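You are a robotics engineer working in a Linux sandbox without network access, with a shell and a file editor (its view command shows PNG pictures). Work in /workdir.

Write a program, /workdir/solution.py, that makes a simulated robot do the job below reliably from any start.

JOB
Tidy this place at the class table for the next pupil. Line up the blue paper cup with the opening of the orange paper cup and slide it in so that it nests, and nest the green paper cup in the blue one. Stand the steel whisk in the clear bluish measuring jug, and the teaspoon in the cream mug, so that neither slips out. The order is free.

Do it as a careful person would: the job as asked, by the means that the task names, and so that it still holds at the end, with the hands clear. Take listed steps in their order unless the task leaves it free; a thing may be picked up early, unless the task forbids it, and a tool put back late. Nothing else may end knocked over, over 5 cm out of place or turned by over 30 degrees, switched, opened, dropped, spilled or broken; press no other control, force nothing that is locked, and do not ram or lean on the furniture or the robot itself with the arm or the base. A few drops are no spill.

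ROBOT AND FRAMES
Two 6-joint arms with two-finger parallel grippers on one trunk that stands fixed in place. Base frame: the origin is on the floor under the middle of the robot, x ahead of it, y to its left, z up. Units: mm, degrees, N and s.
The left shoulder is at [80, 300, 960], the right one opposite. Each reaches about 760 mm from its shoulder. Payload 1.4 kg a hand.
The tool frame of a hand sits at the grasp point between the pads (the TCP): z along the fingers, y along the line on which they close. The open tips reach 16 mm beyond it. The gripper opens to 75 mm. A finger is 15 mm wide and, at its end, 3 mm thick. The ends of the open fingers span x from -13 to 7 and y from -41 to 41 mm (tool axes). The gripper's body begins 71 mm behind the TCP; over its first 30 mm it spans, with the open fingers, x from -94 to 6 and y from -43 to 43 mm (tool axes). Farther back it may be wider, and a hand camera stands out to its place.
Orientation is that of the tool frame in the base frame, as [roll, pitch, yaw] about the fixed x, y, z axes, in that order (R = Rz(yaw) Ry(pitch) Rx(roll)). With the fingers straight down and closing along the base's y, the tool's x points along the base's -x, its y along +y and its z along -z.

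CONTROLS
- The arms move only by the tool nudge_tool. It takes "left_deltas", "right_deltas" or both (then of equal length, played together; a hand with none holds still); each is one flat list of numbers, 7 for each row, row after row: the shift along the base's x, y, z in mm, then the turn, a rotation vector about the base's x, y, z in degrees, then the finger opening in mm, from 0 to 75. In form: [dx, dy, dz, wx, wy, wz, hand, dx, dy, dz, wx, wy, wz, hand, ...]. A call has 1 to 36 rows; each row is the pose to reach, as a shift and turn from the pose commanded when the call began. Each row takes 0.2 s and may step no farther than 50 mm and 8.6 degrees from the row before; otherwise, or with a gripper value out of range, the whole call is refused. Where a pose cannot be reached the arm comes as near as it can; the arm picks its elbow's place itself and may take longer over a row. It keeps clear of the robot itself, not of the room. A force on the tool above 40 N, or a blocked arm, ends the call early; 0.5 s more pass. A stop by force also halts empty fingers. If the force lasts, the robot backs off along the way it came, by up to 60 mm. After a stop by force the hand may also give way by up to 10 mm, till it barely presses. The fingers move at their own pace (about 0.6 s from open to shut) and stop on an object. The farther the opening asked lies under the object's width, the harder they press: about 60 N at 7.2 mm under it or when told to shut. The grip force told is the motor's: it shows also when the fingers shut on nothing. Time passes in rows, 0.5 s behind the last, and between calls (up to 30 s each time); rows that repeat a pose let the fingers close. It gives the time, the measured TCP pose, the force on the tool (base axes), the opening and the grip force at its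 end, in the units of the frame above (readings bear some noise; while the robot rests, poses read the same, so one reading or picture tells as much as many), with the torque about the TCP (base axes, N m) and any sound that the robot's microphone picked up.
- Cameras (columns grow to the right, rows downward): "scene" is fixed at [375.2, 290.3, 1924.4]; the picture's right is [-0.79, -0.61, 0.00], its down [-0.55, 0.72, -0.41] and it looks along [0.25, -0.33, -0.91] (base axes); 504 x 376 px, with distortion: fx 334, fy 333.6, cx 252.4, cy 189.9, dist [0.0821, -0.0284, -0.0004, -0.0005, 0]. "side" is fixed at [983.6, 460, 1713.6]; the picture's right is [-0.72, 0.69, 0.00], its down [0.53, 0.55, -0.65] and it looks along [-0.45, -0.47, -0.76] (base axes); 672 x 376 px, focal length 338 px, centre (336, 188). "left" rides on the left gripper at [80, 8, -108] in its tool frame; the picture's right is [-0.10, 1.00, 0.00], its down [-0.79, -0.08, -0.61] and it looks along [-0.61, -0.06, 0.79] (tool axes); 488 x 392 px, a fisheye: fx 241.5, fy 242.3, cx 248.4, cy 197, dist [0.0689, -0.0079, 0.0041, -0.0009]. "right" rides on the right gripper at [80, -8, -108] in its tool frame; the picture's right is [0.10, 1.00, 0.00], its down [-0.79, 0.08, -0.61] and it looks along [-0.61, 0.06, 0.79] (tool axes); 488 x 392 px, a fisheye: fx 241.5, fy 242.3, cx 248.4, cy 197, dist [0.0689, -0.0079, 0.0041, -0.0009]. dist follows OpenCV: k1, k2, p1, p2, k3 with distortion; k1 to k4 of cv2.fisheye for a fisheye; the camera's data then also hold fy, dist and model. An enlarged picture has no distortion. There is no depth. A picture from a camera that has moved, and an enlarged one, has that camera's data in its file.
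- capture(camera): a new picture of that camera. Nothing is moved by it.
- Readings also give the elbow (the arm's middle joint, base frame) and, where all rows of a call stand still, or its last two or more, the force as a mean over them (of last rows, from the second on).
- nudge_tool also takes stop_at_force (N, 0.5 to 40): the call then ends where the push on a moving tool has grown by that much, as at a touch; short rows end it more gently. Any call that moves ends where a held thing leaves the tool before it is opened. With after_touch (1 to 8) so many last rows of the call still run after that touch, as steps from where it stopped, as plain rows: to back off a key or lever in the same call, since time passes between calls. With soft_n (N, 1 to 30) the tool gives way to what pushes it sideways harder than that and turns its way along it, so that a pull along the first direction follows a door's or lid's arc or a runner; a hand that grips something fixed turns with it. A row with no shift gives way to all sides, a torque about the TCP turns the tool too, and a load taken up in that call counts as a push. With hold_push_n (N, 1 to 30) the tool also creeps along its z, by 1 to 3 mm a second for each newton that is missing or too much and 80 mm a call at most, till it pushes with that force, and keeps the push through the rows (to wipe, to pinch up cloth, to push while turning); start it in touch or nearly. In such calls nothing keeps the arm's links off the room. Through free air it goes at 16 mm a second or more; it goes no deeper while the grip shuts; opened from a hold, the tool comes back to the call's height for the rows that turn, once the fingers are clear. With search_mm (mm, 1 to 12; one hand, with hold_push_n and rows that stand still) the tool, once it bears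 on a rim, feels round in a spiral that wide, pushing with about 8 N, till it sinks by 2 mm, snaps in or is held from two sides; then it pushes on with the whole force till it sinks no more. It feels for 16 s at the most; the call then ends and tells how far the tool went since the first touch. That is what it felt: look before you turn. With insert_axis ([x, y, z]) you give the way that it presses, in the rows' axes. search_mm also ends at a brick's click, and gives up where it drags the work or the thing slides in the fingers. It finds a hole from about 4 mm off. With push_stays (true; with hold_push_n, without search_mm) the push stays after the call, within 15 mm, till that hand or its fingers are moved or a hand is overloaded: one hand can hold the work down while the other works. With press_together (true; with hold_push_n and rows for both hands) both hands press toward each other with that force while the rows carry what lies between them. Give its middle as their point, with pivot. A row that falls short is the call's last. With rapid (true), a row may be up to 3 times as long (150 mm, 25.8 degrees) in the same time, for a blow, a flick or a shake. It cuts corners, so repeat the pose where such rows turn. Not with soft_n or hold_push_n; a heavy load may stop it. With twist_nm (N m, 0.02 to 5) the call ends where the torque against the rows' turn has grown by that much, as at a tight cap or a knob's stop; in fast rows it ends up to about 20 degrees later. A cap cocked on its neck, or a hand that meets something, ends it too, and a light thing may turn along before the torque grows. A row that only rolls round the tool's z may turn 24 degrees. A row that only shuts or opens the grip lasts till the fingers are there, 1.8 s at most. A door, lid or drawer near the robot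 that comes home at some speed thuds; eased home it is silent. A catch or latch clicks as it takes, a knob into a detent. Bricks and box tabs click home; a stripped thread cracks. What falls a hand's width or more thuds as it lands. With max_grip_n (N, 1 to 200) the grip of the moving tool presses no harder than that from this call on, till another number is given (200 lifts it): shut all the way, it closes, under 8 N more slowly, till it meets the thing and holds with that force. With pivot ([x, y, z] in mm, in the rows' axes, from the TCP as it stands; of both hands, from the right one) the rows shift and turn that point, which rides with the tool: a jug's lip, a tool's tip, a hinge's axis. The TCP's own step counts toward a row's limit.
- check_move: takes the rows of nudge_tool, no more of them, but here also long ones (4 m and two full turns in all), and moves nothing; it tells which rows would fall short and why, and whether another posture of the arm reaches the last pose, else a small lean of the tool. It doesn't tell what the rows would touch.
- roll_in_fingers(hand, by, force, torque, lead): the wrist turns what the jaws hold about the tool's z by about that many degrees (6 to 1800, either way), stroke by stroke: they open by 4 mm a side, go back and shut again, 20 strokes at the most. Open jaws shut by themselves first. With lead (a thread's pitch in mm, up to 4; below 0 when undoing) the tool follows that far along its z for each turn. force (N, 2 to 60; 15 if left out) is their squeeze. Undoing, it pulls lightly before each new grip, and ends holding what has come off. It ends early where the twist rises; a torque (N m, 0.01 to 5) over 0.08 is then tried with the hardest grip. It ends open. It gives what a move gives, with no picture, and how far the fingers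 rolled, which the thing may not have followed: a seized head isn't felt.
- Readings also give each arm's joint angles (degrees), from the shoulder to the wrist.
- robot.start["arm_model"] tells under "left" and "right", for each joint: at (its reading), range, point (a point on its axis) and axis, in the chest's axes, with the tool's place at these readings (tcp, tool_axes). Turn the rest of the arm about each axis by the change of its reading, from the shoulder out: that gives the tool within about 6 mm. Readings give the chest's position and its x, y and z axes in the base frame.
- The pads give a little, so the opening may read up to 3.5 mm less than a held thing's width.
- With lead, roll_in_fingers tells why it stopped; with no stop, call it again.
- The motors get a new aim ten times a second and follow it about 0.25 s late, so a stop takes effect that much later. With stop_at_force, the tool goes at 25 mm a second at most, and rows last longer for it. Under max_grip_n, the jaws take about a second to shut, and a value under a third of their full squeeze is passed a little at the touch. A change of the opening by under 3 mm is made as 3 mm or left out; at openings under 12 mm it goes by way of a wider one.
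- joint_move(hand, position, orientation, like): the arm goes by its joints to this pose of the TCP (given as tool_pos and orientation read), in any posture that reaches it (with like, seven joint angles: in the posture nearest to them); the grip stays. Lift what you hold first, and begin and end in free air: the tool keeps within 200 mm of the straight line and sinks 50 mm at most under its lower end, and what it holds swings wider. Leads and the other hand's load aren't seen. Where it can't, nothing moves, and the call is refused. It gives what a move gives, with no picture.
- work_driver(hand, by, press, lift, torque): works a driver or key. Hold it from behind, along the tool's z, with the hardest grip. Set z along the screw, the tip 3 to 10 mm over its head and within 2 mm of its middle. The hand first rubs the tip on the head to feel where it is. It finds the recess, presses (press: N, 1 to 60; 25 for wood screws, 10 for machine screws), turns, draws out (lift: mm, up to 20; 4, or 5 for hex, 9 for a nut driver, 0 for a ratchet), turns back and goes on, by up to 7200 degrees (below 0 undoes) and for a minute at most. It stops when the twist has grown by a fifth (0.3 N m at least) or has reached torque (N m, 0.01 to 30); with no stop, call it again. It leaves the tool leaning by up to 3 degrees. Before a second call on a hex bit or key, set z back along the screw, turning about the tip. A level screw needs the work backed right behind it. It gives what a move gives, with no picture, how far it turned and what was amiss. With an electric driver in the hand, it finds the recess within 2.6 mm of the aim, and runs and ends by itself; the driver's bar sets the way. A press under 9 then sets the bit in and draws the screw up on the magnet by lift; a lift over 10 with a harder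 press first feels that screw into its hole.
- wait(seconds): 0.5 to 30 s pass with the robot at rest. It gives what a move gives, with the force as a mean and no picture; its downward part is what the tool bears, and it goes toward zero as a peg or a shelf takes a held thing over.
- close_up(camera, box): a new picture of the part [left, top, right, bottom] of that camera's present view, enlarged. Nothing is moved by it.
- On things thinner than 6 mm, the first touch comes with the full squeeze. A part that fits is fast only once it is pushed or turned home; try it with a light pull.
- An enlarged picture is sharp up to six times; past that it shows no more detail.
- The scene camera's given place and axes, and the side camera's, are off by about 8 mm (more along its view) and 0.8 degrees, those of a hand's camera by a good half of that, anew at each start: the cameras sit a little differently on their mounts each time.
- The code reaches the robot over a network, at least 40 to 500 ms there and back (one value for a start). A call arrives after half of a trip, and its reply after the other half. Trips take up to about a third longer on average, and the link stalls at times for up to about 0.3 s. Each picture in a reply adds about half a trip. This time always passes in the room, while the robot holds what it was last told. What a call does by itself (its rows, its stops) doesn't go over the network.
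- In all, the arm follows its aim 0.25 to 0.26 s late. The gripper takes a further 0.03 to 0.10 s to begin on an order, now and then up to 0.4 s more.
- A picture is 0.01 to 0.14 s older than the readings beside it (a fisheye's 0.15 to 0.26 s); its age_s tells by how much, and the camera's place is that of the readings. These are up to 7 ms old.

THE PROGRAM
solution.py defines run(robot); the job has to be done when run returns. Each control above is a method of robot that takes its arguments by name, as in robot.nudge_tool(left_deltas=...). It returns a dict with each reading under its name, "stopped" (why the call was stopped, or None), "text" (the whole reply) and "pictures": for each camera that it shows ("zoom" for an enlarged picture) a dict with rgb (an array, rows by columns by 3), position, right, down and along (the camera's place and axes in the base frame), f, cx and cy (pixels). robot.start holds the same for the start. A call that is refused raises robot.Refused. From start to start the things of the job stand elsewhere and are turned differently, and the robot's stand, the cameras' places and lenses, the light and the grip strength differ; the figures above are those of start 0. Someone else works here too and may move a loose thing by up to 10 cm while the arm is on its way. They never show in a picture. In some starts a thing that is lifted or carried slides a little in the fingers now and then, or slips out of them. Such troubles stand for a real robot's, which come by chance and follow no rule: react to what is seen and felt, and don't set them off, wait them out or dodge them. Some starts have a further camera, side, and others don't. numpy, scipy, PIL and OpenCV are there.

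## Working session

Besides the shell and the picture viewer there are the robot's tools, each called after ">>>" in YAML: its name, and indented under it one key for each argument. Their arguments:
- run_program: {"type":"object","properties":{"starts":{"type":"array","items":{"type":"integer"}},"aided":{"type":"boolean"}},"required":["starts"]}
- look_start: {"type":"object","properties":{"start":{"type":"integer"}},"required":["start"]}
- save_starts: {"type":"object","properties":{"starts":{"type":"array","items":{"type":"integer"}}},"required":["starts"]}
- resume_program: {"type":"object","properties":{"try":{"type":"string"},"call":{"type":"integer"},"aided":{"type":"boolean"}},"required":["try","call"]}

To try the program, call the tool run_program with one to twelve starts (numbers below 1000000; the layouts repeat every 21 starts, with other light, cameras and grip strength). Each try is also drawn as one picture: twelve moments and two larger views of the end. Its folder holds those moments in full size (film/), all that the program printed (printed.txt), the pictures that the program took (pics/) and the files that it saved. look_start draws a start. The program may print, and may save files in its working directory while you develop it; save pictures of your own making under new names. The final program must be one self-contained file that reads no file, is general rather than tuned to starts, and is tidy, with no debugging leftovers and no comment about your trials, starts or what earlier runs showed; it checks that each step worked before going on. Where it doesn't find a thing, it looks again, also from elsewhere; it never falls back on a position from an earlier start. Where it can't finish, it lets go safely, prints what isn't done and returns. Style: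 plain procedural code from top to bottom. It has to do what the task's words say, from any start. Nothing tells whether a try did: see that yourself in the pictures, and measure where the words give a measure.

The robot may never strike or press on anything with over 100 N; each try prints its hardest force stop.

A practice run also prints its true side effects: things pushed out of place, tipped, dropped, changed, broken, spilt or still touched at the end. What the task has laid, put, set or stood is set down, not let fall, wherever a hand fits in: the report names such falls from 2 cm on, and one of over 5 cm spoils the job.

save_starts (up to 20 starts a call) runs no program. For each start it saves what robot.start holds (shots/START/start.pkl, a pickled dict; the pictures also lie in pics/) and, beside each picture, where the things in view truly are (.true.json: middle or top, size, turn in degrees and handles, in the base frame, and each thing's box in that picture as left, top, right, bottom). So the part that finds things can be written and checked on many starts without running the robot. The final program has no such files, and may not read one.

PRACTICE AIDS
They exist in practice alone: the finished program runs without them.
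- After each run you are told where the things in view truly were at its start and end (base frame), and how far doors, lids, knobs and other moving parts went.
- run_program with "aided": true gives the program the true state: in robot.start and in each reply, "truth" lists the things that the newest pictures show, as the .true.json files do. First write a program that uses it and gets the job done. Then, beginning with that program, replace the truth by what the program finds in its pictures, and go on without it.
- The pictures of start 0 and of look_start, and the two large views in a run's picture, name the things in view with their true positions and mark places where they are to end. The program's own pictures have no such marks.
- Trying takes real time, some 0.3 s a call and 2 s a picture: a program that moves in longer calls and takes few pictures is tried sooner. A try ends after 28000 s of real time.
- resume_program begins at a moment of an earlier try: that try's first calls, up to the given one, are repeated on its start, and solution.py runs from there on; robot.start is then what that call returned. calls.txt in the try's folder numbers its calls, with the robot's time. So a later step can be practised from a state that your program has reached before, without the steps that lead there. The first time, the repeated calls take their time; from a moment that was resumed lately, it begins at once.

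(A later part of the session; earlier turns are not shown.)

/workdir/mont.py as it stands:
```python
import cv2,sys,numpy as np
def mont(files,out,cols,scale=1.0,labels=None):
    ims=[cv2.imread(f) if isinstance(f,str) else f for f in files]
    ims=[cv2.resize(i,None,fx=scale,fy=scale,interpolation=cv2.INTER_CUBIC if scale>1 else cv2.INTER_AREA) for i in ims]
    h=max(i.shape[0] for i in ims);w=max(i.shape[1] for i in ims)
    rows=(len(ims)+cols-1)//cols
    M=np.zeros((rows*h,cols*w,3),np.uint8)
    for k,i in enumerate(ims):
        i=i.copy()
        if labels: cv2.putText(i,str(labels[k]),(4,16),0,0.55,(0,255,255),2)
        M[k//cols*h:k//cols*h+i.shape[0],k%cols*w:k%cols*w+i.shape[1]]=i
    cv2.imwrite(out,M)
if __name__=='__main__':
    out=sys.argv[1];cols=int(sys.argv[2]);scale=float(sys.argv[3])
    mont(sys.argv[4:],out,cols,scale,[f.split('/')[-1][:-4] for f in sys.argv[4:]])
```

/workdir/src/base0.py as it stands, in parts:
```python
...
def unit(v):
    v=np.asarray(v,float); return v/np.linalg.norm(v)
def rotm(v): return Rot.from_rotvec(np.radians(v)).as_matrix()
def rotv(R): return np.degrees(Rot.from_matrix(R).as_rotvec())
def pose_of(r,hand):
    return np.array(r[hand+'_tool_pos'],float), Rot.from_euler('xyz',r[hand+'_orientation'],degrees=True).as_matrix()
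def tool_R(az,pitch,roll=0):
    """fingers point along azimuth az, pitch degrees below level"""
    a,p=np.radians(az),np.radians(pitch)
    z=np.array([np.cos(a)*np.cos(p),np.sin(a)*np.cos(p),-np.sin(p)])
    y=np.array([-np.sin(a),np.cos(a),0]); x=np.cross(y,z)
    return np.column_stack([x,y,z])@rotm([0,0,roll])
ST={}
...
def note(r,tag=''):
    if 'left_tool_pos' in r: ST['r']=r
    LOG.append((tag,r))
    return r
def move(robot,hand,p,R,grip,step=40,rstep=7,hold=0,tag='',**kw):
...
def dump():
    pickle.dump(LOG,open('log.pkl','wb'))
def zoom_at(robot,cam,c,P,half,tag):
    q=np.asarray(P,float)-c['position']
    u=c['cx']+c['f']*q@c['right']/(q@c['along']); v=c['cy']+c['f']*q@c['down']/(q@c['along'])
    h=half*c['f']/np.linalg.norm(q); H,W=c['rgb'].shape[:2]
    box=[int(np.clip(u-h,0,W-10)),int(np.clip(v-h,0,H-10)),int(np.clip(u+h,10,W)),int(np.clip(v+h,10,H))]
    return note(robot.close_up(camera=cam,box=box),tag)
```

View /workdir/v/a.png

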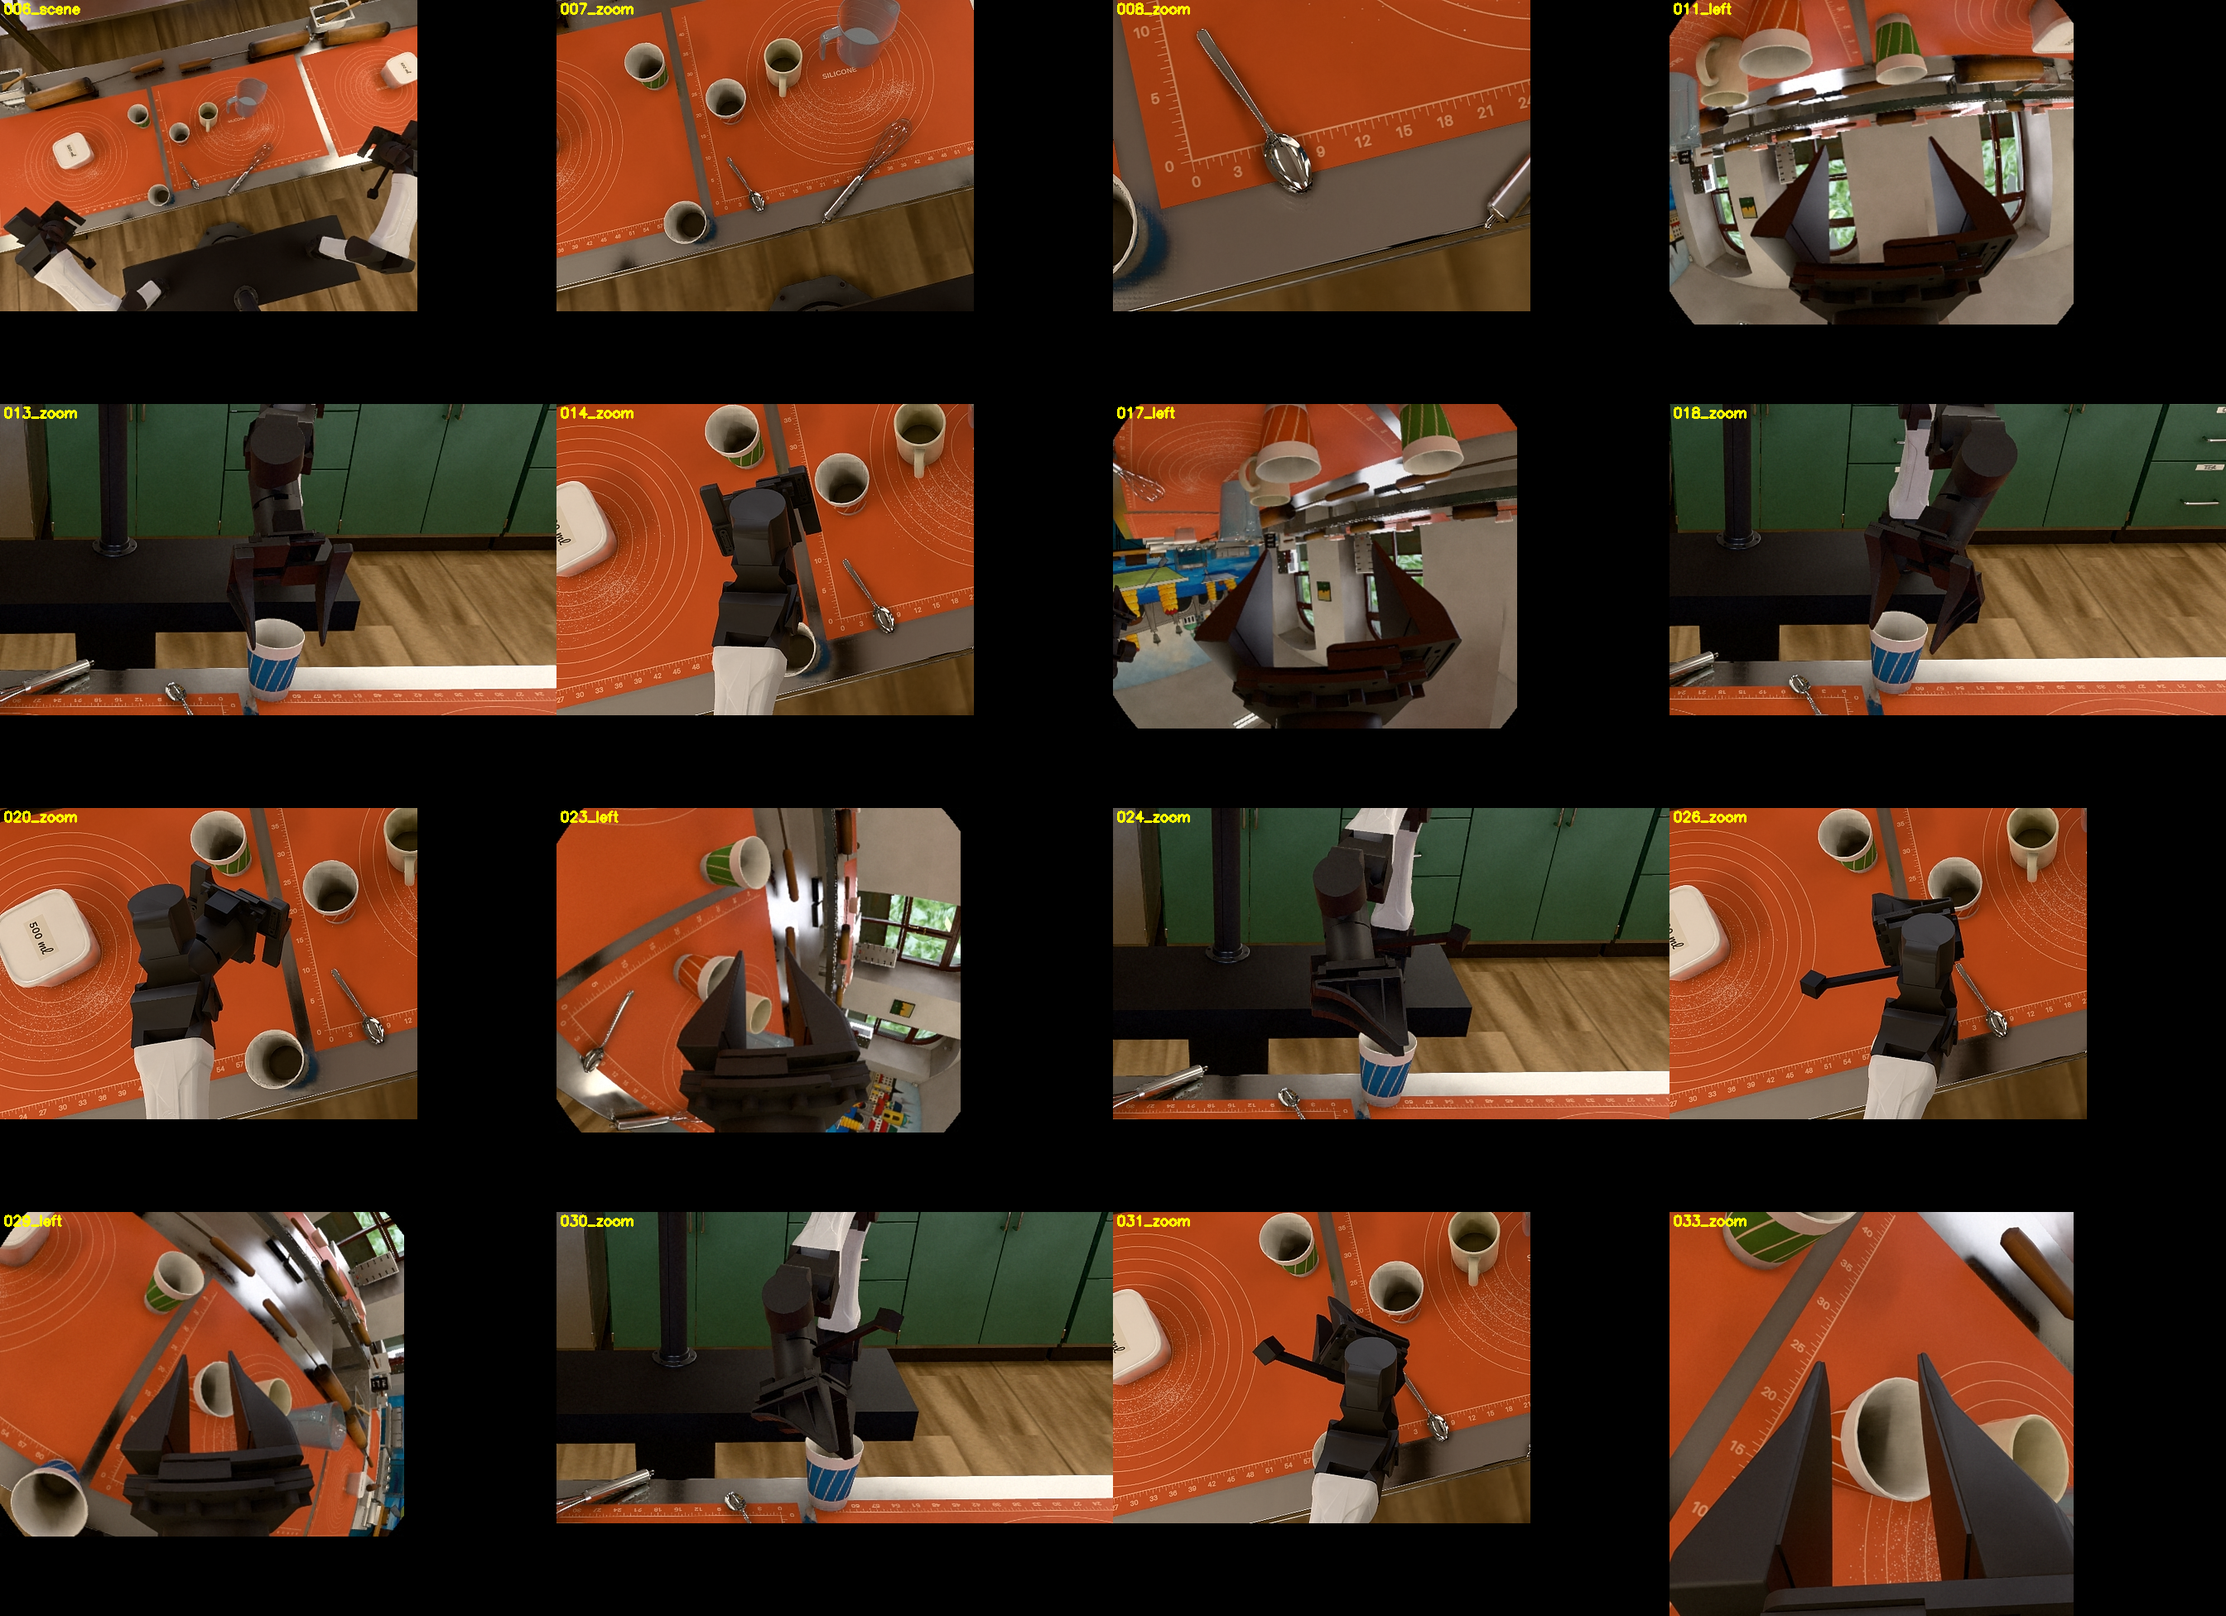

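```bash
cd /workdir
cat > src/kin0.py <<'E'
ARM={}
def read_arms(start):
    chest=np.array(start['chest position'],float)
    for hand in ('left','right'):
        m=start['arm_model'][hand]; use=[0,1,3,4,5,6]
        ARM[hand]=dict(at=np.array(m['at'])[use],rng=np.array(m['range'])[use],pt=np.array(m['point'])[use]+chest,
            ax=np.array([unit(m['axis'][i]) for i in use]),tcp=np.array(m['tcp'])+chest,R=Rot.from_matrix(np.array(m['tool_axes']).T).as_matrix())
def joints_of(r,hand): return np.array(r[hand+'_joint angles'])[[0,1,3,4,5,6]]
def fk(hand,q):
    A=ARM[hand]; R=np.eye(3); t=np.zeros(3); pts=[]; axs=[]
    for i in range(6):
        pts.append(R@A['pt'][i]+t); axs.append(R@A['ax'][i])
        Ri=rotm(A['ax'][i]*(q[i]-A['at'][i]))
        t=t+R@(A['pt'][i]-Ri@A['pt'][i]); R=R@Ri
    return R@A['tcp']+t,R@A['R'],np.array(pts),np.array(axs)
def ik(hand,p,R):
    s=1 if hand=='left' else -1
    W=p-44*R[:,0]-166.3*R[:,2]
    dx,dy=W[0]-60,W[1]-s*300
    az=np.arctan2(dy,dx); e=np.array([np.cos(az),np.sin(az),0]); n=np.array([-e[1],e[0],0])
    z=R[:,2]; ph=np.arctan2(z@e,z[2])%(2*np.pi); side=np.arcsin(np.clip(z@n,-1,1))
    r=np.hypot(dx,dy)-20-74*np.sin(ph); h=W[2]-960-74*np.cos(ph)
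    L1,L2=264,252.3; D=np.hypot(r,h)
    if D>L1+L2: return None
    b=np.arccos(np.clip((D*D-L1*L1-L2*L2)/(2*L1*L2),-1,1))
    a=np.arctan2(r,h)-np.arctan2(L2*np.sin(b),L1+L2*np.cos(b))
    q2=np.degrees(a); q4=np.degrees(b)+13.77; q5=np.degrees(ph)-q2-q4
    x0=e*np.cos(ph)-np.array([0,0,1])*np.sin(ph); y0=np.cross(z,x0)
    roll=np.degrees(np.arctan2(R[:,0]@y0,R[:,0]@x0))
    return np.array([-s*np.degrees(az),q2,q4,q5,90+s*np.degrees(side),-s*roll])
def margin(hand,q):
    if q is None: return -99
    g=ARM[hand]['rng']; return min((q-g[:,0]).min(),(g[:,1]-q).min())
E
cat > t.py <<'E'
exec(open('src/base0.py').read()); exec(open('src/kin0.py').read())
L=pickle.load(open('runs/004_start9/log.pkl','rb'))
read_arms(L[0][1])
for tag,r in L:
    if 'left_tool_pos' in r:
        for hand in ('left','right'):
            p,R=pose_of(r,hand); q=joints_of(r,hand); p2,R2,_,_=fk(hand,q)
            if hand=='left' or tag=='park': print(tag,hand,np.round(p2-p,1),np.round(rotv(R2@R.T),1),q,np.round(ik(hand,p,R)-q,1))
print([ (k,v) for k,v in L[-1][1].items() if k!='pictures'][:3])
E
python3 t.py | cut -c1-900; cat runs/004_start9/pics/011_left.json
```

```text
start left [ 0.1 -0.2  0.2] [ 0.  -0.1 -0. ] [ 0.  52.2 50.9 76.7 89.6 -0.3] [-0.   0.1 -0.   0.1 -0.  -0. ]
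up left [-0.5 -0.2 -0.1] [ 0. -0. -0.] [ 0.  15.8 81.5 73.2 89.8 -0.1] [-0.   0.1 -0.1  0.  -0.  -0. ]
up left [ 0.  -0.2  0.1] [ 0.  -0.  -0.1] [ 0.1 15.8 81.8 73.1 89.8 -0.1] [-0.  -0.   0.1 -0.1 -0.   0.1]
park left [-0.1 -0.1  0.2] [ 0.  -0.1  0. ] [-36.    1.1  77.9  71.3  92.3   2.9] [ 0.  0.  0.  0.  0. -0.]
park right [-0.   0.1 -0.1] [ 0. -0.  0.] [-0.2 15.1 83.1 72.5 90.  -0.3] [-0.  -0.   0.   0.   0.1 -0. ]
park left [-0.3  0.3 -0.1] [0.  0.  0.1] [-36.1   1.1  77.9  71.3  92.3   2.9] [ 0.1 -0.   0.  -0.  -0.   0. ]
park right [-0.3 -0.2 -0.1] [ 0.1  0.1 -0. ] [-35.5   1.2  77.2  71.8  92.2   3.3] [ 0.  -0.1  0.1 -0.2  0.   0. ]
view0 left [-0.3 -0.4  0.5] [-0.1 -0.1 -0.1] [ 14.5  11.3  87.2  21.4 102.6   8.5] [-0.   0.1 -0.   0.   0.1 -0. ]
view0b left [-0.1  0.3  0.2] [-0. -0. -0.] [ 14.7  12.2  87.   21.5 102.6   7.4] [ 0.1  0.  -0.  -0.   0.1  0. ]
view1 left [-0.3 -0.3  0.5] [ 0. -0.  0.] [  3.6  16.4  80.   28.7  59.2 -20.5] [-0.   0.   0.1 -0.1 -0.1 -0. ]
view1b left [-0.3  0.3 -0. ] [0.  0.1 0.1] [  3.   17.1  79.3  29.8  58.8 -20.9] [ 0.   0.  -0.  -0.1 -0.  -0. ]
view2 left [-0.1 -0.7  0.1] [-0.1  0.  -0. ] [ 21.8  12.   96.   15.1 108.7 -77.9] [-0.  -0.1  0.1 -0.1  0.  -0.1]
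view2b left [ 0.  -0.2 -0. ] [ 0. -0. -0.] [ 21.9  10.8  96.6  14.6 108.9 -78.8] [ 0. -0.  0.  0.  0.  0.]
view3 left [-0.2 -0.8 -0.9] [ 0.1  0.1 -0.1] [  21.8    7.9  105.3    9.   108.5 -117.5] [-0.1 -0.1 -0.   0.  -0.   0. ]
view3b left [-0.5 -0.4 -0.7] [-0.   0.1 -0. ] [  21.9    7.9  105.3    9.   108.5 -117.4] [-0.   0.  -0.1 -0.   0.  -0.1]
[('stopped', None), ('text', '2.21 times; it has an f, cx and cy of its own'), ('2.21 times; it has an f, cx and cy of its own', '')]
{"position": [426.7, 209.2, 1064.0], "right": [0.0513, 0.9951, 0.0848], "down": [-0.1389, -0.077, 0.9873], "along": [0.989, -0.0625, 0.1343], "f": 241.5, "cx": 248.4, "cy": 197.0, "fy": 242.3, "dist": [0.0689, -0.0079, 0.0041, -0.0009], "model": "fisheye", "age_s": 0.18}
```

```bash
cd /workdir; cat >> src/kin0.py <<'E'
def jmove(robot,hand,q1,grip,tag='',fix=1):
    p0,R0=pose_of(ST['r'],hand); q0=joints_of(ST['r'],hand)
    n=1
    while True:
        P=[fk(hand,q0+(q1-q0)*k/n)[:2] for k in range(n+1)]
        if all(np.linalg.norm(a[0]-b[0])<45 and np.linalg.norm(rotv(a[1]@b[1].T))<8 for a,b in zip(P,P[1:])): break
        n+=1
    for c in range(0,n,34):
        pa,Ra=P[c]
        rows=[list(p-pa)+list(rotv(R@Ra.T))+[grip] for p,R in P[c+1:c+35]]
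        r=note(robot.nudge_tool(**{hand+'_deltas':[float(v) for row in rows for v in row]}),tag)
    for k in range(fix): r=move(robot,hand,P[-1][0],P[-1][1],grip,tag=tag)
    return r
def tiles(robot,tag='tile'):
    c=robot.start['pictures']['scene']
    for x in (470,730):
        for y in (-420,-140,140,420):
            zoom_at(robot,'scene',c,[x,y,851],175,tag)
E
cat > src/exp2.py <<'E'
def run(robot):
    note(robot.start,'start'); read_arms(robot.start)
    for hand,s in (('left',1),('right',-1)):
        p,R=pose_of(ST['r'],hand)
        move(robot,hand,p+[0,0,130],tool_R(0,70),75,tag='up')
        jmove(robot,hand,ik(hand,np.array([250,s*560,1120]),tool_R(s*57,60)),75,'park',0)
    note(robot.capture(camera='scene'),'scene')
    tiles(robot)
    rng=np.random.default_rng(5)
    for hand,s in (('left',1),('right',-1)):
        k=0
        while k<14:
            p=np.array([rng.uniform(400,680),s*rng.uniform(0,380),rng.uniform(1030,1120)])
            az=np.degrees(np.arctan2(p[1]-s*300,p[0]-60))
            R=tool_R(az+rng.uniform(-30,30),rng.uniform(25,90),rng.uniform(-110,110) if k%2 else rng.uniform(-15,15))
            q=ik(hand,p,R)
            if margin(hand,q)<5 or q[2]<25: continue
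            if (R@[-0.61,0,0.79])[2]>-0.15: continue
            q0=joints_of(ST['r'],hand); ok=True
            for f in np.linspace(0,1,15):
                pp,RR,_,_=fk(hand,q0+(q-q0)*f)
                if min(pp[2]-20,(pp+RR@[80,0,-108])[2]-20,(pp+RR@[-94,0,-71])[2]-30)<1005: ok=False
            if not ok: continue
            jmove(robot,hand,q,[75,40,0][k%3],'pose',0)
            note(robot.wait(seconds=0.5),'rest')
            note(robot.capture(camera=hand),hand)
            k+=1
        jmove(robot,hand,ik(hand,np.array([250,s*560,1120]),tool_R(s*57,60)),75,'park',0)
    dump()
E
cat src/base0.py src/kin0.py src/exp2.py > solution.py
```

```text
(no output)
```

>>> run_program:
  starts: [2,7]
  aided: true

```text
start 2: the program ran to its end; ended at 114 s after 99 calls; force stops 0; side effects: none; picture: runs/005_start2/film.png
truly, at the start (base frame, mm): paper cup middle [430.0, 211.0, 902.0], turned -174.0 degrees; paper cup middle [712.0, 145.0, 902.0], turned 153.0 degrees; paper cup middle [609.0, 290.0, 902.0], turned 110.0 degrees; whisk middle [526.0, -254.0, 877.0], turned 85.0 degrees; measuring jug middle [702.0, -199.0, 924.0], turned -144.0 degrees; teaspoon middle [463.0, -5.0, 858.0], turned 33.0 degrees; mug middle [742.0, -26.0, 899.0], turned -95.0 degrees; baking mat middle [655.0, -155.0, 851.0], its own corners [[405.0, 185.0, 851.0], [405.0, -495.0, 851.0], [905.0, -495.0, 851.0], [905.0, 185.0, 851.0]], 100% lying open; baking mat middle [650.0, 553.0, 851.0], its own corners [[400.0, 898.0, 851.0], [400.0, 208.0, 851.0], [900.0, 208.0, 851.0], [900.0, 898.0, 851.0]], 100% lying open; lidded tub middle [660.0, 540.0, 884.0], turned -164.0 degrees; lidded tub lid middle [660.0, 540.0, 916.0], turned -164.0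 degrees; sealed glove box middle [470.0, -330.0, 512.0], turned -85.0 degrees
truly, at the end (base frame, mm): paper cup middle [430.0, 211.0, 902.0], turned -174.0 degrees; paper cup middle [712.0, 145.0, 902.0], turned 153.0 degrees; paper cup middle [609.0, 290.0, 902.0], turned 110.0 degrees; whisk middle [526.0, -254.0, 877.0], turned 85.0 degrees; measuring jug middle [702.0, -199.0, 924.0], turned -144.0 degrees; teaspoon middle [463.0, -5.0, 858.0], turned 33.0 degrees; mug middle [742.0, -26.0, 899.0], turned -95.0 degrees
up left t 1.4 err [ 1.1  0.4 -5.3] [-0.   0.4  0.2] F [-0.1, -1.4, -1.7] w 75.0 None []
up right t 5.0 err [-0.4 -0.2 -5. ] [-0.1  0.6 -0. ] F [0.9, 0.1, -0.7] w 75.0 None []

start 7: the program ran to its end; ended at 115 s after 99 calls; force stops 0; side effects: none; picture: runs/005_start7/film.png
truly, at the start (base frame, mm): paper cup middle [549.0, 149.0, 902.0], turned -180.0 degrees; paper cup middle [652.0, 50.0, 902.0], turned 175.0 degrees; paper cup middle [700.0, 200.0, 902.0], turned 180.0 degrees; whisk middle [550.0, -220.0, 877.0], turned -89.0 degrees; measuring jug middle [705.0, -251.0, 924.0], turned -179.0 degrees; teaspoon middle [551.0, -31.0, 858.0], turned -180.0 degrees; mug middle [702.0, -80.0, 899.0], turned 180.0 degrees; baking mat middle [705.0, -205.0, 851.0], its own corners [[455.0, 135.0, 851.0], [455.0, -545.0, 851.0], [955.0, -545.0, 851.0], [955.0, 135.0, 851.0]], 100% lying open; baking mat middle [700.0, 503.0, 851.0], its own corners [[450.0, 848.0, 851.0], [450.0, 158.0, 851.0], [950.0, 158.0, 851.0], [950.0, 848.0, 851.0]], 100% lying open; lidded tub middle [710.0, 490.0, 884.0], turned -164.0 degrees; lidded tub lid middle [710.0, 490.0, 916.0], turned -164.0 degrees; sealed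 glove box middle [520.0, -380.0, 512.0], turned -85.0 degrees
truly, at the end (base frame, mm): paper cup middle [549.0, 149.0, 902.0], turned -180.0 degrees; paper cup middle [652.0, 50.0, 902.0], turned 175.0 degrees; paper cup middle [700.0, 200.0, 902.0], turned 180.0 degrees; whisk middle [550.0, -220.0, 877.0], turned -89.0 degrees; measuring jug middle [705.0, -251.0, 924.0], turned -179.0 degrees; teaspoon middle [551.0, -31.0, 858.0], turned -180.0 degrees; mug middle [702.0, -80.0, 899.0], turned 180.0 degrees
up left t 1.4 err [ 1.   0.5 -4.4] [0.2 0.6 0.2] F [-0.5, 0.8, -2.7] w 75.0 None []
up right t 4.9 err [-1.3  0.9 -6.5] [-0.2  1.3  0. ] F [1.7, 0.5, -3.0] w 75.0 None []
```

```bash
cd /workdir; cat > src/cam0.py <<'E'
def cam_R(c):
    return Rot.from_matrix(np.column_stack([c['right'],c['down'],c['along']])).as_matrix()
def project(c,P):
    q=(np.asarray(P,float)-c['position'])@cam_R(c)
    x,y,z=q[...,0],q[...,1],q[...,2]
    if c.get('model')=='fisheye':
        r=np.maximum(np.hypot(x,y),1e-9); t=np.minimum(np.arctan2(r,z),1.6); k=c['dist']; t2=t*t
        g=t*(1+t2*(k[0]+t2*(k[1]+t2*(k[2]+t2*k[3]))))/r; x,y=x*g,y*g
    else:
        z=np.maximum(z,1); x,y=x/z,y/z
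        if c.get('model')=='radial':
            k1,k2,p1,p2,k3=c['dist']; r2=np.minimum(x*x+y*y,2); g=1+r2*(k1+r2*(k2+r2*k3))
            x,y=x*g+2*p1*x*y+p2*(r2+2*x*x),y*g+p1*(r2+2*y*y)+2*p2*x*y
    return np.stack([c['cx']+c['f']*x,c['cy']+c.get('fy',c['f'])*y],-1)
def sample(c,P,img=None):
    uv=project(c,P).astype(np.float32); img=c['rgb'] if img is None else img
    H,W=img.shape[:2]
    ok=(uv[...,0]>=0)&(uv[...,0]<=W-1)&(uv[...,1]>=0)&(uv[...,1]<=H-1)
    return cv2.remap(img,uv[...,0],uv[...,1],cv2.INTER_LINEAR,borderMode=cv2.BORDER_REPLICATE),ok
X0,X1,Y0,Y1=280,960,-620,620
def grid(z,res=1.0):
    x,y=np.meshgrid(np.arange(X0,X1,res),np.arange(Y0,Y1,res),indexing='ij')
    return np.stack([x,y,np.full_like(x,z)],-1)
def ortho(pics,z,res=1.0):
    G=grid(z,res); acc=np.zeros(G.shape); w=np.zeros(G.shape[:2])
    for c in pics:
        im,ok=sample(c,G); d=np.minimum(cv2.distanceTransform(ok.astype(np.uint8),cv2.DIST_L2,3),30)*(c['f']/1000)**4
        acc+=im*d[...,None]; w+=d
    return (acc/np.maximum(w,1e-9)[...,None]).astype(np.uint8)
def pic(r): return list(r['pictures'].values())[0]
def save(name,im): cv2.imwrite(name,np.ascontiguousarray(im[...,::-1] if im.ndim==3 else im))
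E
cat > t.py <<'E'
for f in ('base0','kin0','cam0'): exec(open(f'src/{f}.py').read())
from mont import mont
L=pickle.load(open('runs/005_start2/log.pkl','rb'))
O=ortho([pic(r) for t,r in L if t in('tile','scene')],851)
save('v/a.png',O)
mont([pic(r)['rgb'][...,::-1] for t,r in L if t in('left',)][:12],'v/b.png',4,0.9)
E
python3 t.py
```

```text
(no output)
```

View /workdir/v/a.png

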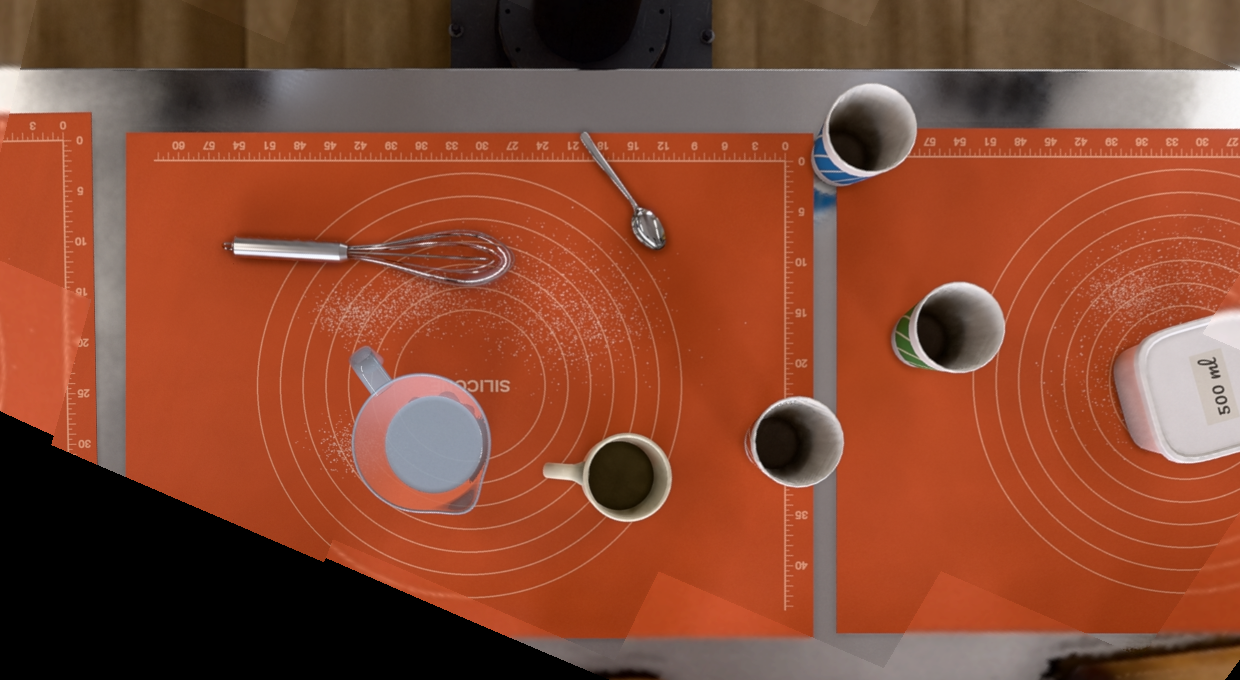

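View /workdir/v/b.png

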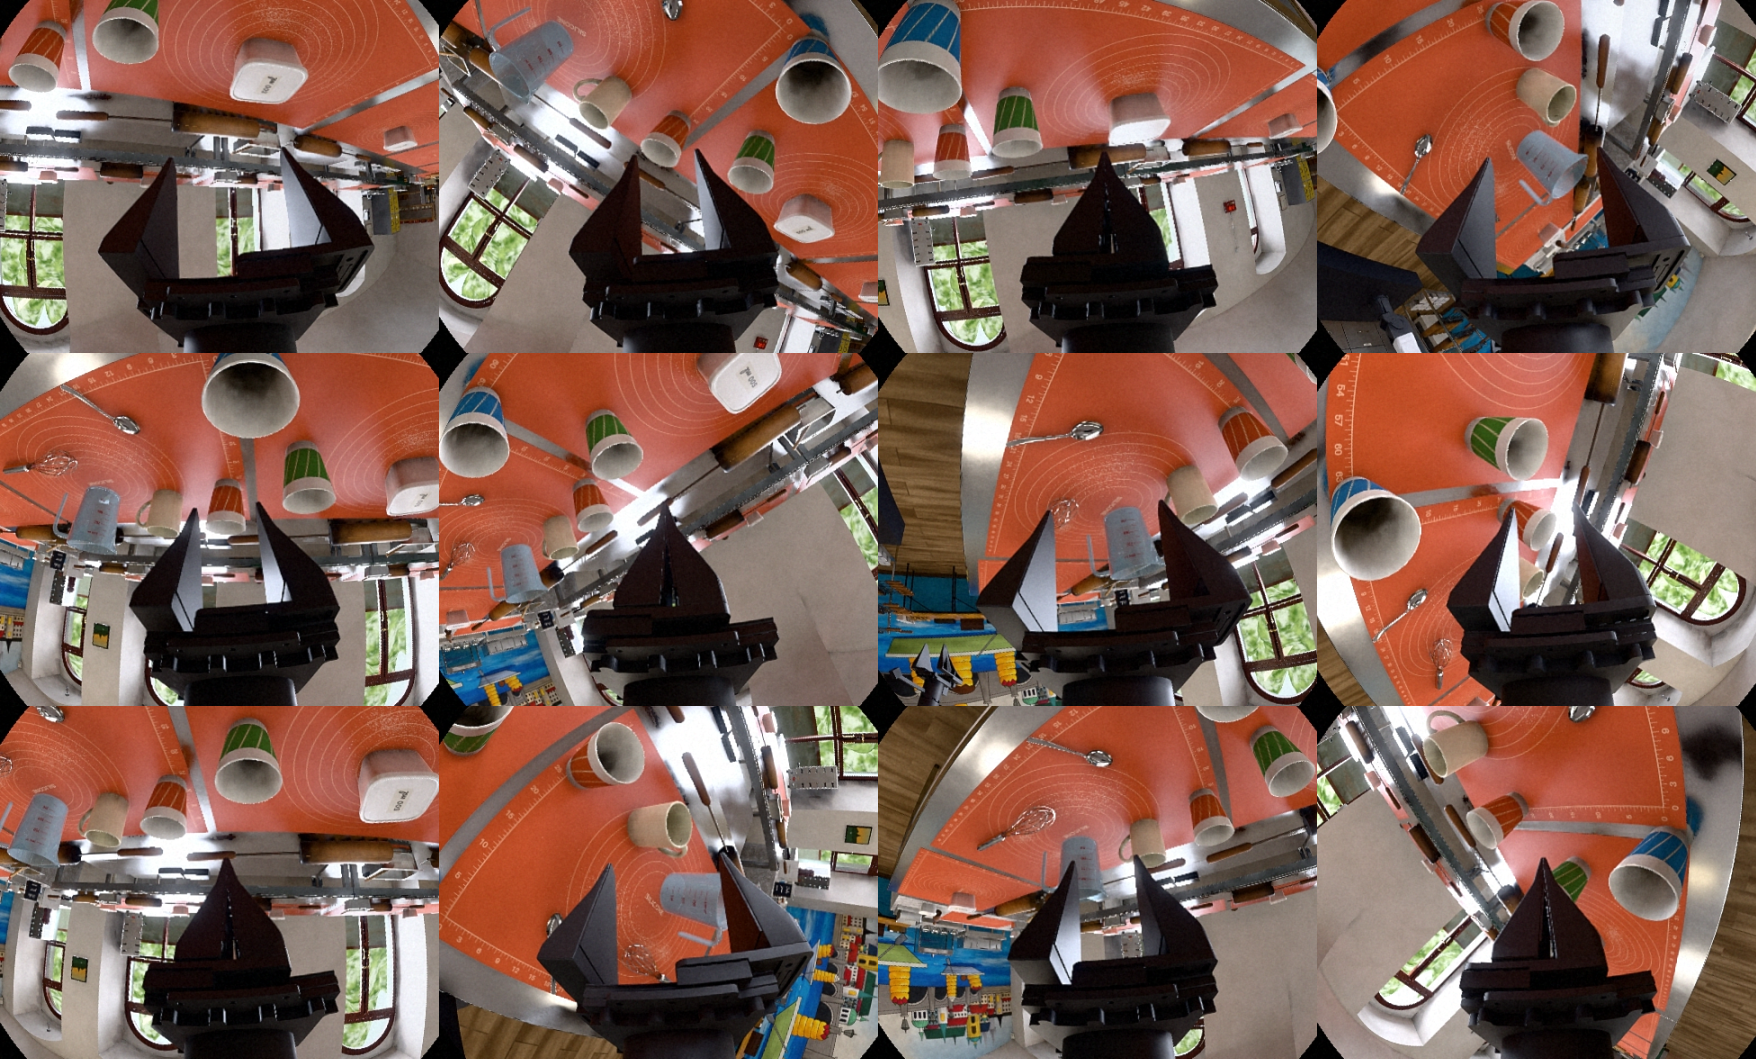

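```bash
cd /workdir; cat >> src/cam0.py <<'E'
def rays(c,uv):
    uv=np.asarray(uv,float); x=(uv[...,0]-c['cx'])/c['f']; y=(uv[...,1]-c['cy'])/c.get('fy',c['f'])
    if c.get('model')=='fisheye':
        td=np.maximum(np.hypot(x,y),1e-9); t=td.copy(); k=c['dist']
        for _ in range(8):
            t2=t*t; t=td/(1+t2*(k[0]+t2*(k[1]+t2*(k[2]+t2*k[3]))))
        d=np.stack([x/td*np.sin(t),y/td*np.sin(t),np.cos(t)],-1)
    else:
        if c.get('model')=='radial':
            k1,k2,p1,p2,k3=c['dist']; a,b=x,y
            for _ in range(8):
                r2=x*x+y*y; g=1+r2*(k1+r2*(k2+r2*k3))
                x,y=(a-2*p1*x*y-p2*(r2+2*x*x))/g,(b-p1*(r2+2*y*y)-2*p2*x*y)/g
        d=np.stack([x,y,np.ones_like(x)],-1); d/=np.linalg.norm(d,axis=-1,keepdims=True)
    return d@cam_R(c).T
def moved(c,x):
    R=rotm(x[:3])@cam_R(c)
    return dict(c,position=c['position']+x[3:6],right=R[:,0],down=R[:,1],along=R[:,2])
def pale(rgb):
    f=rgb.astype(np.float32)+8
    return np.clip((f[...,1]+f[...,2])/(2*f[...,0]),0,1)
E
cat > reg.py <<'E'
for f in ('base0','kin0','cam0'): exec(open(f'src/{f}.py').read())
from mont import mont
import sys
def blur(a,s): return cv2.GaussianBlur(a,(0,0),s)
def plane_uv(c,D,x,z=851):
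    d=D@rotm(x[:3]).T; o=c['position']+x[3:6]
    t=(z-o[2])/np.minimum(d[...,2],-0.02)
    return (o[1]+t*d[...,1]-Y0).astype(np.float32),(o[0]+t*d[...,0]-X0).astype(np.float32),t
def register(c,O,valid,dbg=None):
    H,W=c['rgb'].shape[:2]; D=rays(c,np.stack(np.meshgrid(np.arange(W),np.arange(H)),-1))
    I=np.clip(pale(c['rgb']),0,0.75); T=np.clip(pale(O),0,0.75); Tb=blur(T,0.8)
    lit=(c['rgb'].max(-1)>60)
    lit=cv2.erode(lit.astype(np.uint8),np.ones((5,5)))>0
    def render(x,D):
        u,v,t=plane_uv(c,D,x)
        ok=cv2.remap(valid,u,v,cv2.INTER_NEAREST)>0
        return cv2.remap(Tb,u,v,cv2.INTER_LINEAR),ok&(t*t/(c['position'][2]-851)<1200)
    def norm(a,m,s):
        m=m.astype(np.float32); b=lambda z,k: blur(z*m,k)/(blur(m,k)+1e-3)
        h=b(a,s)-b(a,2.5*s); return h/np.sqrt(b(h*h,5*s)+0.008**2)
    best=[]
    Ds=D[1::3,1::3]; Is=cv2.resize(I,None,fx=1/3,fy=1/3,interpolation=cv2.INTER_AREA)[:Ds.shape[0],:Ds.shape[1]]; Ds=Ds[:Is.shape[0],:Is.shape[1]]; ls=lit[1::3,1::3][:Is.shape[0],:Is.shape[1]]
    In=norm(Is,ls,1.0)
    for a in np.arange(-6,6.1,1.5):
        for b in np.arange(-6,6.1,1.5):
            for g in np.arange(-6,6.1,1.5):
                x=np.array([a,b,g,0,0,0.]); t,ok=render(x,Ds); ok&=ls
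                best.append(((norm(t,ok,1.0)*In*ok).sum(),x))
    best.sort(key=lambda b:-b[0]); out=[]
    for _,x in best[:3]:
        for s in (3,3,3,2,2,2,1.3,1.3,1.3,0.9,0.9,0.9,0.9):
            t,ok=render(x,D); ok&=lit
            a=norm(t,ok,s); b=norm(I,ok,s)
            gy,gx=np.gradient((a+b)/2)
            cc=blur(a*b*ok,4*s)/np.sqrt(blur(a*a*ok,4*s)*blur(b*b*ok,4*s)+1e-2)
            w=np.clip(cc,0,1)**2*(cv2.erode(ok.astype(np.uint8),np.ones((3,3)))>0)
            sel=w>0.02
            u,v,_=plane_uv(c,D[sel],x); P=np.stack([v+X0,u+Y0,np.full_like(u,851)],-1)
            p0=project(moved(c,x),P); J=[]
            for k in range(6):
                e=np.zeros(6); e[k]=0.05; d=(project(moved(c,x+e),P)-p0)/0.05
                J.append(-(d[:,0]*gx[sel]+d[:,1]*gy[sel]))
            J=np.array(J).T; r=(b-a)[sel]; ww=w[sel]/(20*s*s)
            Hs=J.T@(J*ww[:,None])+np.diag([1/25]*3+[1/100]*3)
            x=x+np.linalg.solve(Hs,J.T@(r*ww)-x*np.array([1/25]*3+[1/100]*3))
        out.append(((w*a*b).sum(),x,np.sqrt(np.diag(np.linalg.inv(Hs))),np.dstack([np.clip(128+50*a,0,255),np.clip(128+50*b,0,255),np.clip(128+50*b,0,255)])*ok[...,None]))
    out.sort(key=lambda b:-b[0])
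    return out[0]
if __name__=='__main__':
    run=sys.argv[1]
    L=pickle.load(open(f'runs/{run}/log.pkl','rb'))
    O=ortho([pic(r) for t,r in L if t in('tile','scene')],851)
    mat=(pale(O)<0.5)&(O[...,0]>100)
    mat=cv2.morphologyEx(mat.astype(np.uint8),cv2.MORPH_OPEN,np.ones((7,7)))
    valid=cv2.dilate(cv2.morphologyEx(mat,cv2.MORPH_CLOSE,np.ones((15,15))),np.ones((9,9)))
    res=[];ims=[]
    for i,(t,r) in enumerate(L):
        if t in('left','right'):
            c=pic(r); sc,x,sd,im=register(c,O,valid); ims.append(im.astype(np.uint8))
            q=joints_of(L[i-1][1],t)
            print(t,int(sc),np.round(x,1),np.round(sd,1),q,flush=True); res.append((t,sc,x,sd,c,L[i-1][1]))
    pickle.dump(res,open(f'reg_{run}.pkl','wb')); mont(ims[:12],'v/b.png',4,0.8)
E
time python3 reg.py 005_start2
```

```text
left 7197 [-0.  -3.2  1.5 -0.1  3.8  5.9] [0.2 0.1 0.1 0.9 1.3 1. ] [ -5.   25.6  46.5  70.9 104.9  19.5]
left 12037 [-0.3 -2.5  1.6 -1.8 -0.1  8.9] [0.1 0.2 0.  0.9 0.5 0.8] [18.1 21.4 56.5 70.5 88.3 53.8]
left 9258 [ 0.  -3.7  1.5 -2.   1.7  2.9] [0.1 0.1 0.1 0.5 0.7 0.8] [ -1.7  -7.5 103.9  46.4 107.2   8.7]
left 11258 [-1.4 -3.2  1.6 -8.4 13.5  7.9] [0.1 0.1 0.1 0.9 0.7 0.9] [ 17.7  35.3  38.5  67.3  78.9 -78.8]
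left 13727 [-0.2 -3.1  1.5 -5.   0.8  4.8] [0.1 0.1 0.  0.4 0.5 0.5] [13.4 11.4 78.3 61.3 88.6  9.3]
left 7755 [-0.1 -3.7  1.5 -7.7  6.1  4.6] [0.1 0.2 0.1 0.9 0.8 0.9] [ -2.9  17.5  59.3  67.   91.3 -33.7]
left 12308 [-0.9 -3.2  1.8 -8.2  4.9  4. ] [0.1 0.1 0.1 0.6 0.5 0.7] [ 28.6  30.1  54.3  70.6  82.9 -27.9]
left 10604 [ -1.4  -4.    0.8 -11.3   6.7   2.5] [0.1 0.1 0.  0.6 0.5 0.6] [ 17.6   7.3  96.4  32.7 114.3 -58.3]
left 12881 [ 0.2 -3.1  1.6 -4.   3.6  5.1] [0.1 0.1 0.  0.5 0.5 0.4] [ 0.3 36.7 33.3 77.2 83.5  1.5]
left 12263 [ -2.3  -3.2   0.7 -11.4  13.4   6.3] [0.1 0.1 0.  0.7 0.6 0.5] [ 30.8  22.4  80.8  26.5 105.8 -94.9]
left 9931 [-1.  -3.   1.8 -8.4  0.5  3.8] [0.1 0.2 0.1 0.9 0.8 0.9] [32.6 24.2 48.2 78.2 91.1  1.3]
left 9225 [-1.4 -2.2  1.1 -1.9 -0.7 14.8] [0.1 0.2 0.1 0.7 0.5 0.8] [ 25.7   2.1 101.2  39.2 107.1  92.4]
left 10259 [ -1.3  -3.1   1.9 -10.1   2.9   2.8] [0.1 0.1 0.1 0.7 0.8 0.9] [ 39.4  24.8  58.3  70.5  87.7 -17.6]
left 10133 [-0.3 -2.3  1.2  2.4  6.8 15.1] [0.2 0.1 0.1 0.7 1.  0.8] [-4.1 11.5 83.2 53.3 91.3 88.8]
right 10835 [-0.1 -1.7  0.1  3.3 -0.5 -5.5] [0.1 0.1 0.1 0.8 0.5 0.7] [ 15.4  22.5  58.4  58.   76.2 -16.4]
right 16549 [ 0.1 -1.6  0.2 -2.7  3.7 -5.3] [0.1 0.1 0.  0.5 0.5 0.5] [21.  18.7 52.9 79.5 88.4 19.9]
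right 2677 [ -4.   -4.    1.2 -20.6  10.5 -12.3] [0.2 0.2 0.2 0.8 1.5 1.3] [  4.6   9.9  84.5  50.2  68.3 -24.6]
right 11107 [-0.2 -1.2  0.   7.7 -6.3 -0.6] [0.1 0.1 0.1 0.6 0.4 0.6] [  6.1  33.2  51.7  47.1  83.6 -48.7]
right 12323 [ 0.  -1.6  0.2  5.3  1.1 -6. ] [0.1 0.1 0.1 0.6 0.4 0.5] [ 25.5  35.4  46.3  57.9  79.7 -17.8]
right 22965 [-0.2 -1.7  0.4 -1.4 17.8 -1.1] [0.1 0.1 0.  0.6 0.5 0.5] [22.9 17.4 75.5 41.5 92.3 97.6]
right 2975 [ -1.3  -3.1   2.6 -18.3  -2.1 -19.6] [0.1 0.2 0.1 1.  1.3 0.8] [  3.4   8.4  80.9  51.5 108.2  22.5]
right 15771 [-0.1 -1.5  0.1  1.4 -3.4 -4.9] [0.  0.1 0.1 0.4 0.4 0.4] [  6.8  23.   69.3  52.5  92.  -13.6]
right 7891 [ 0.3 -1.5  0.3  3.5  2.7 -6.5] [0.1 0.2 0.1 0.8 0.8 1. ] [42.6 12.8 77.3 47.5 92.5 -9.1]
right 18351 [-0.  -1.5  0.4  9.  -1.9  0.6] [0.1 0.1 0.  0.5 0.4 0.4] [ 18.1  22.3  66.3  67.7  85.  -69.4]
right 16707 [-0.1 -1.5  0.5 -1.9 -2.7 -5. ] [0.1 0.1 0.  0.4 0.4 0.4] [ -1.7  18.8  62.8  77.4  87.1 -14.4]
right 15702 [ 0.2 -1.2  0.2  4.  -3.7  0.7] [0.1 0.1 0.  0.4 0.5 0.6] [ 30.6   0.3 101.2  42.9 115.9 -38.4]
right 2966 [ -1.3  -2.1   2.3 -14.   -6.1  -4.2] [0.2 0.3 0.1 1.2 1.2 1.2] [-13.1  23.4  66.7  52.4  67.9 -17.7]
right 7805 [-0.7 -1.2 -1.2  0.1 14.9  0.7] [0.1 0.2 0.1 0.8 0.8 0.8] [-13.   14.1  82.3  33.6  62.6  65.4]
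real	1m15.009s
user	1m15.727s
sys	0m0.687s
```

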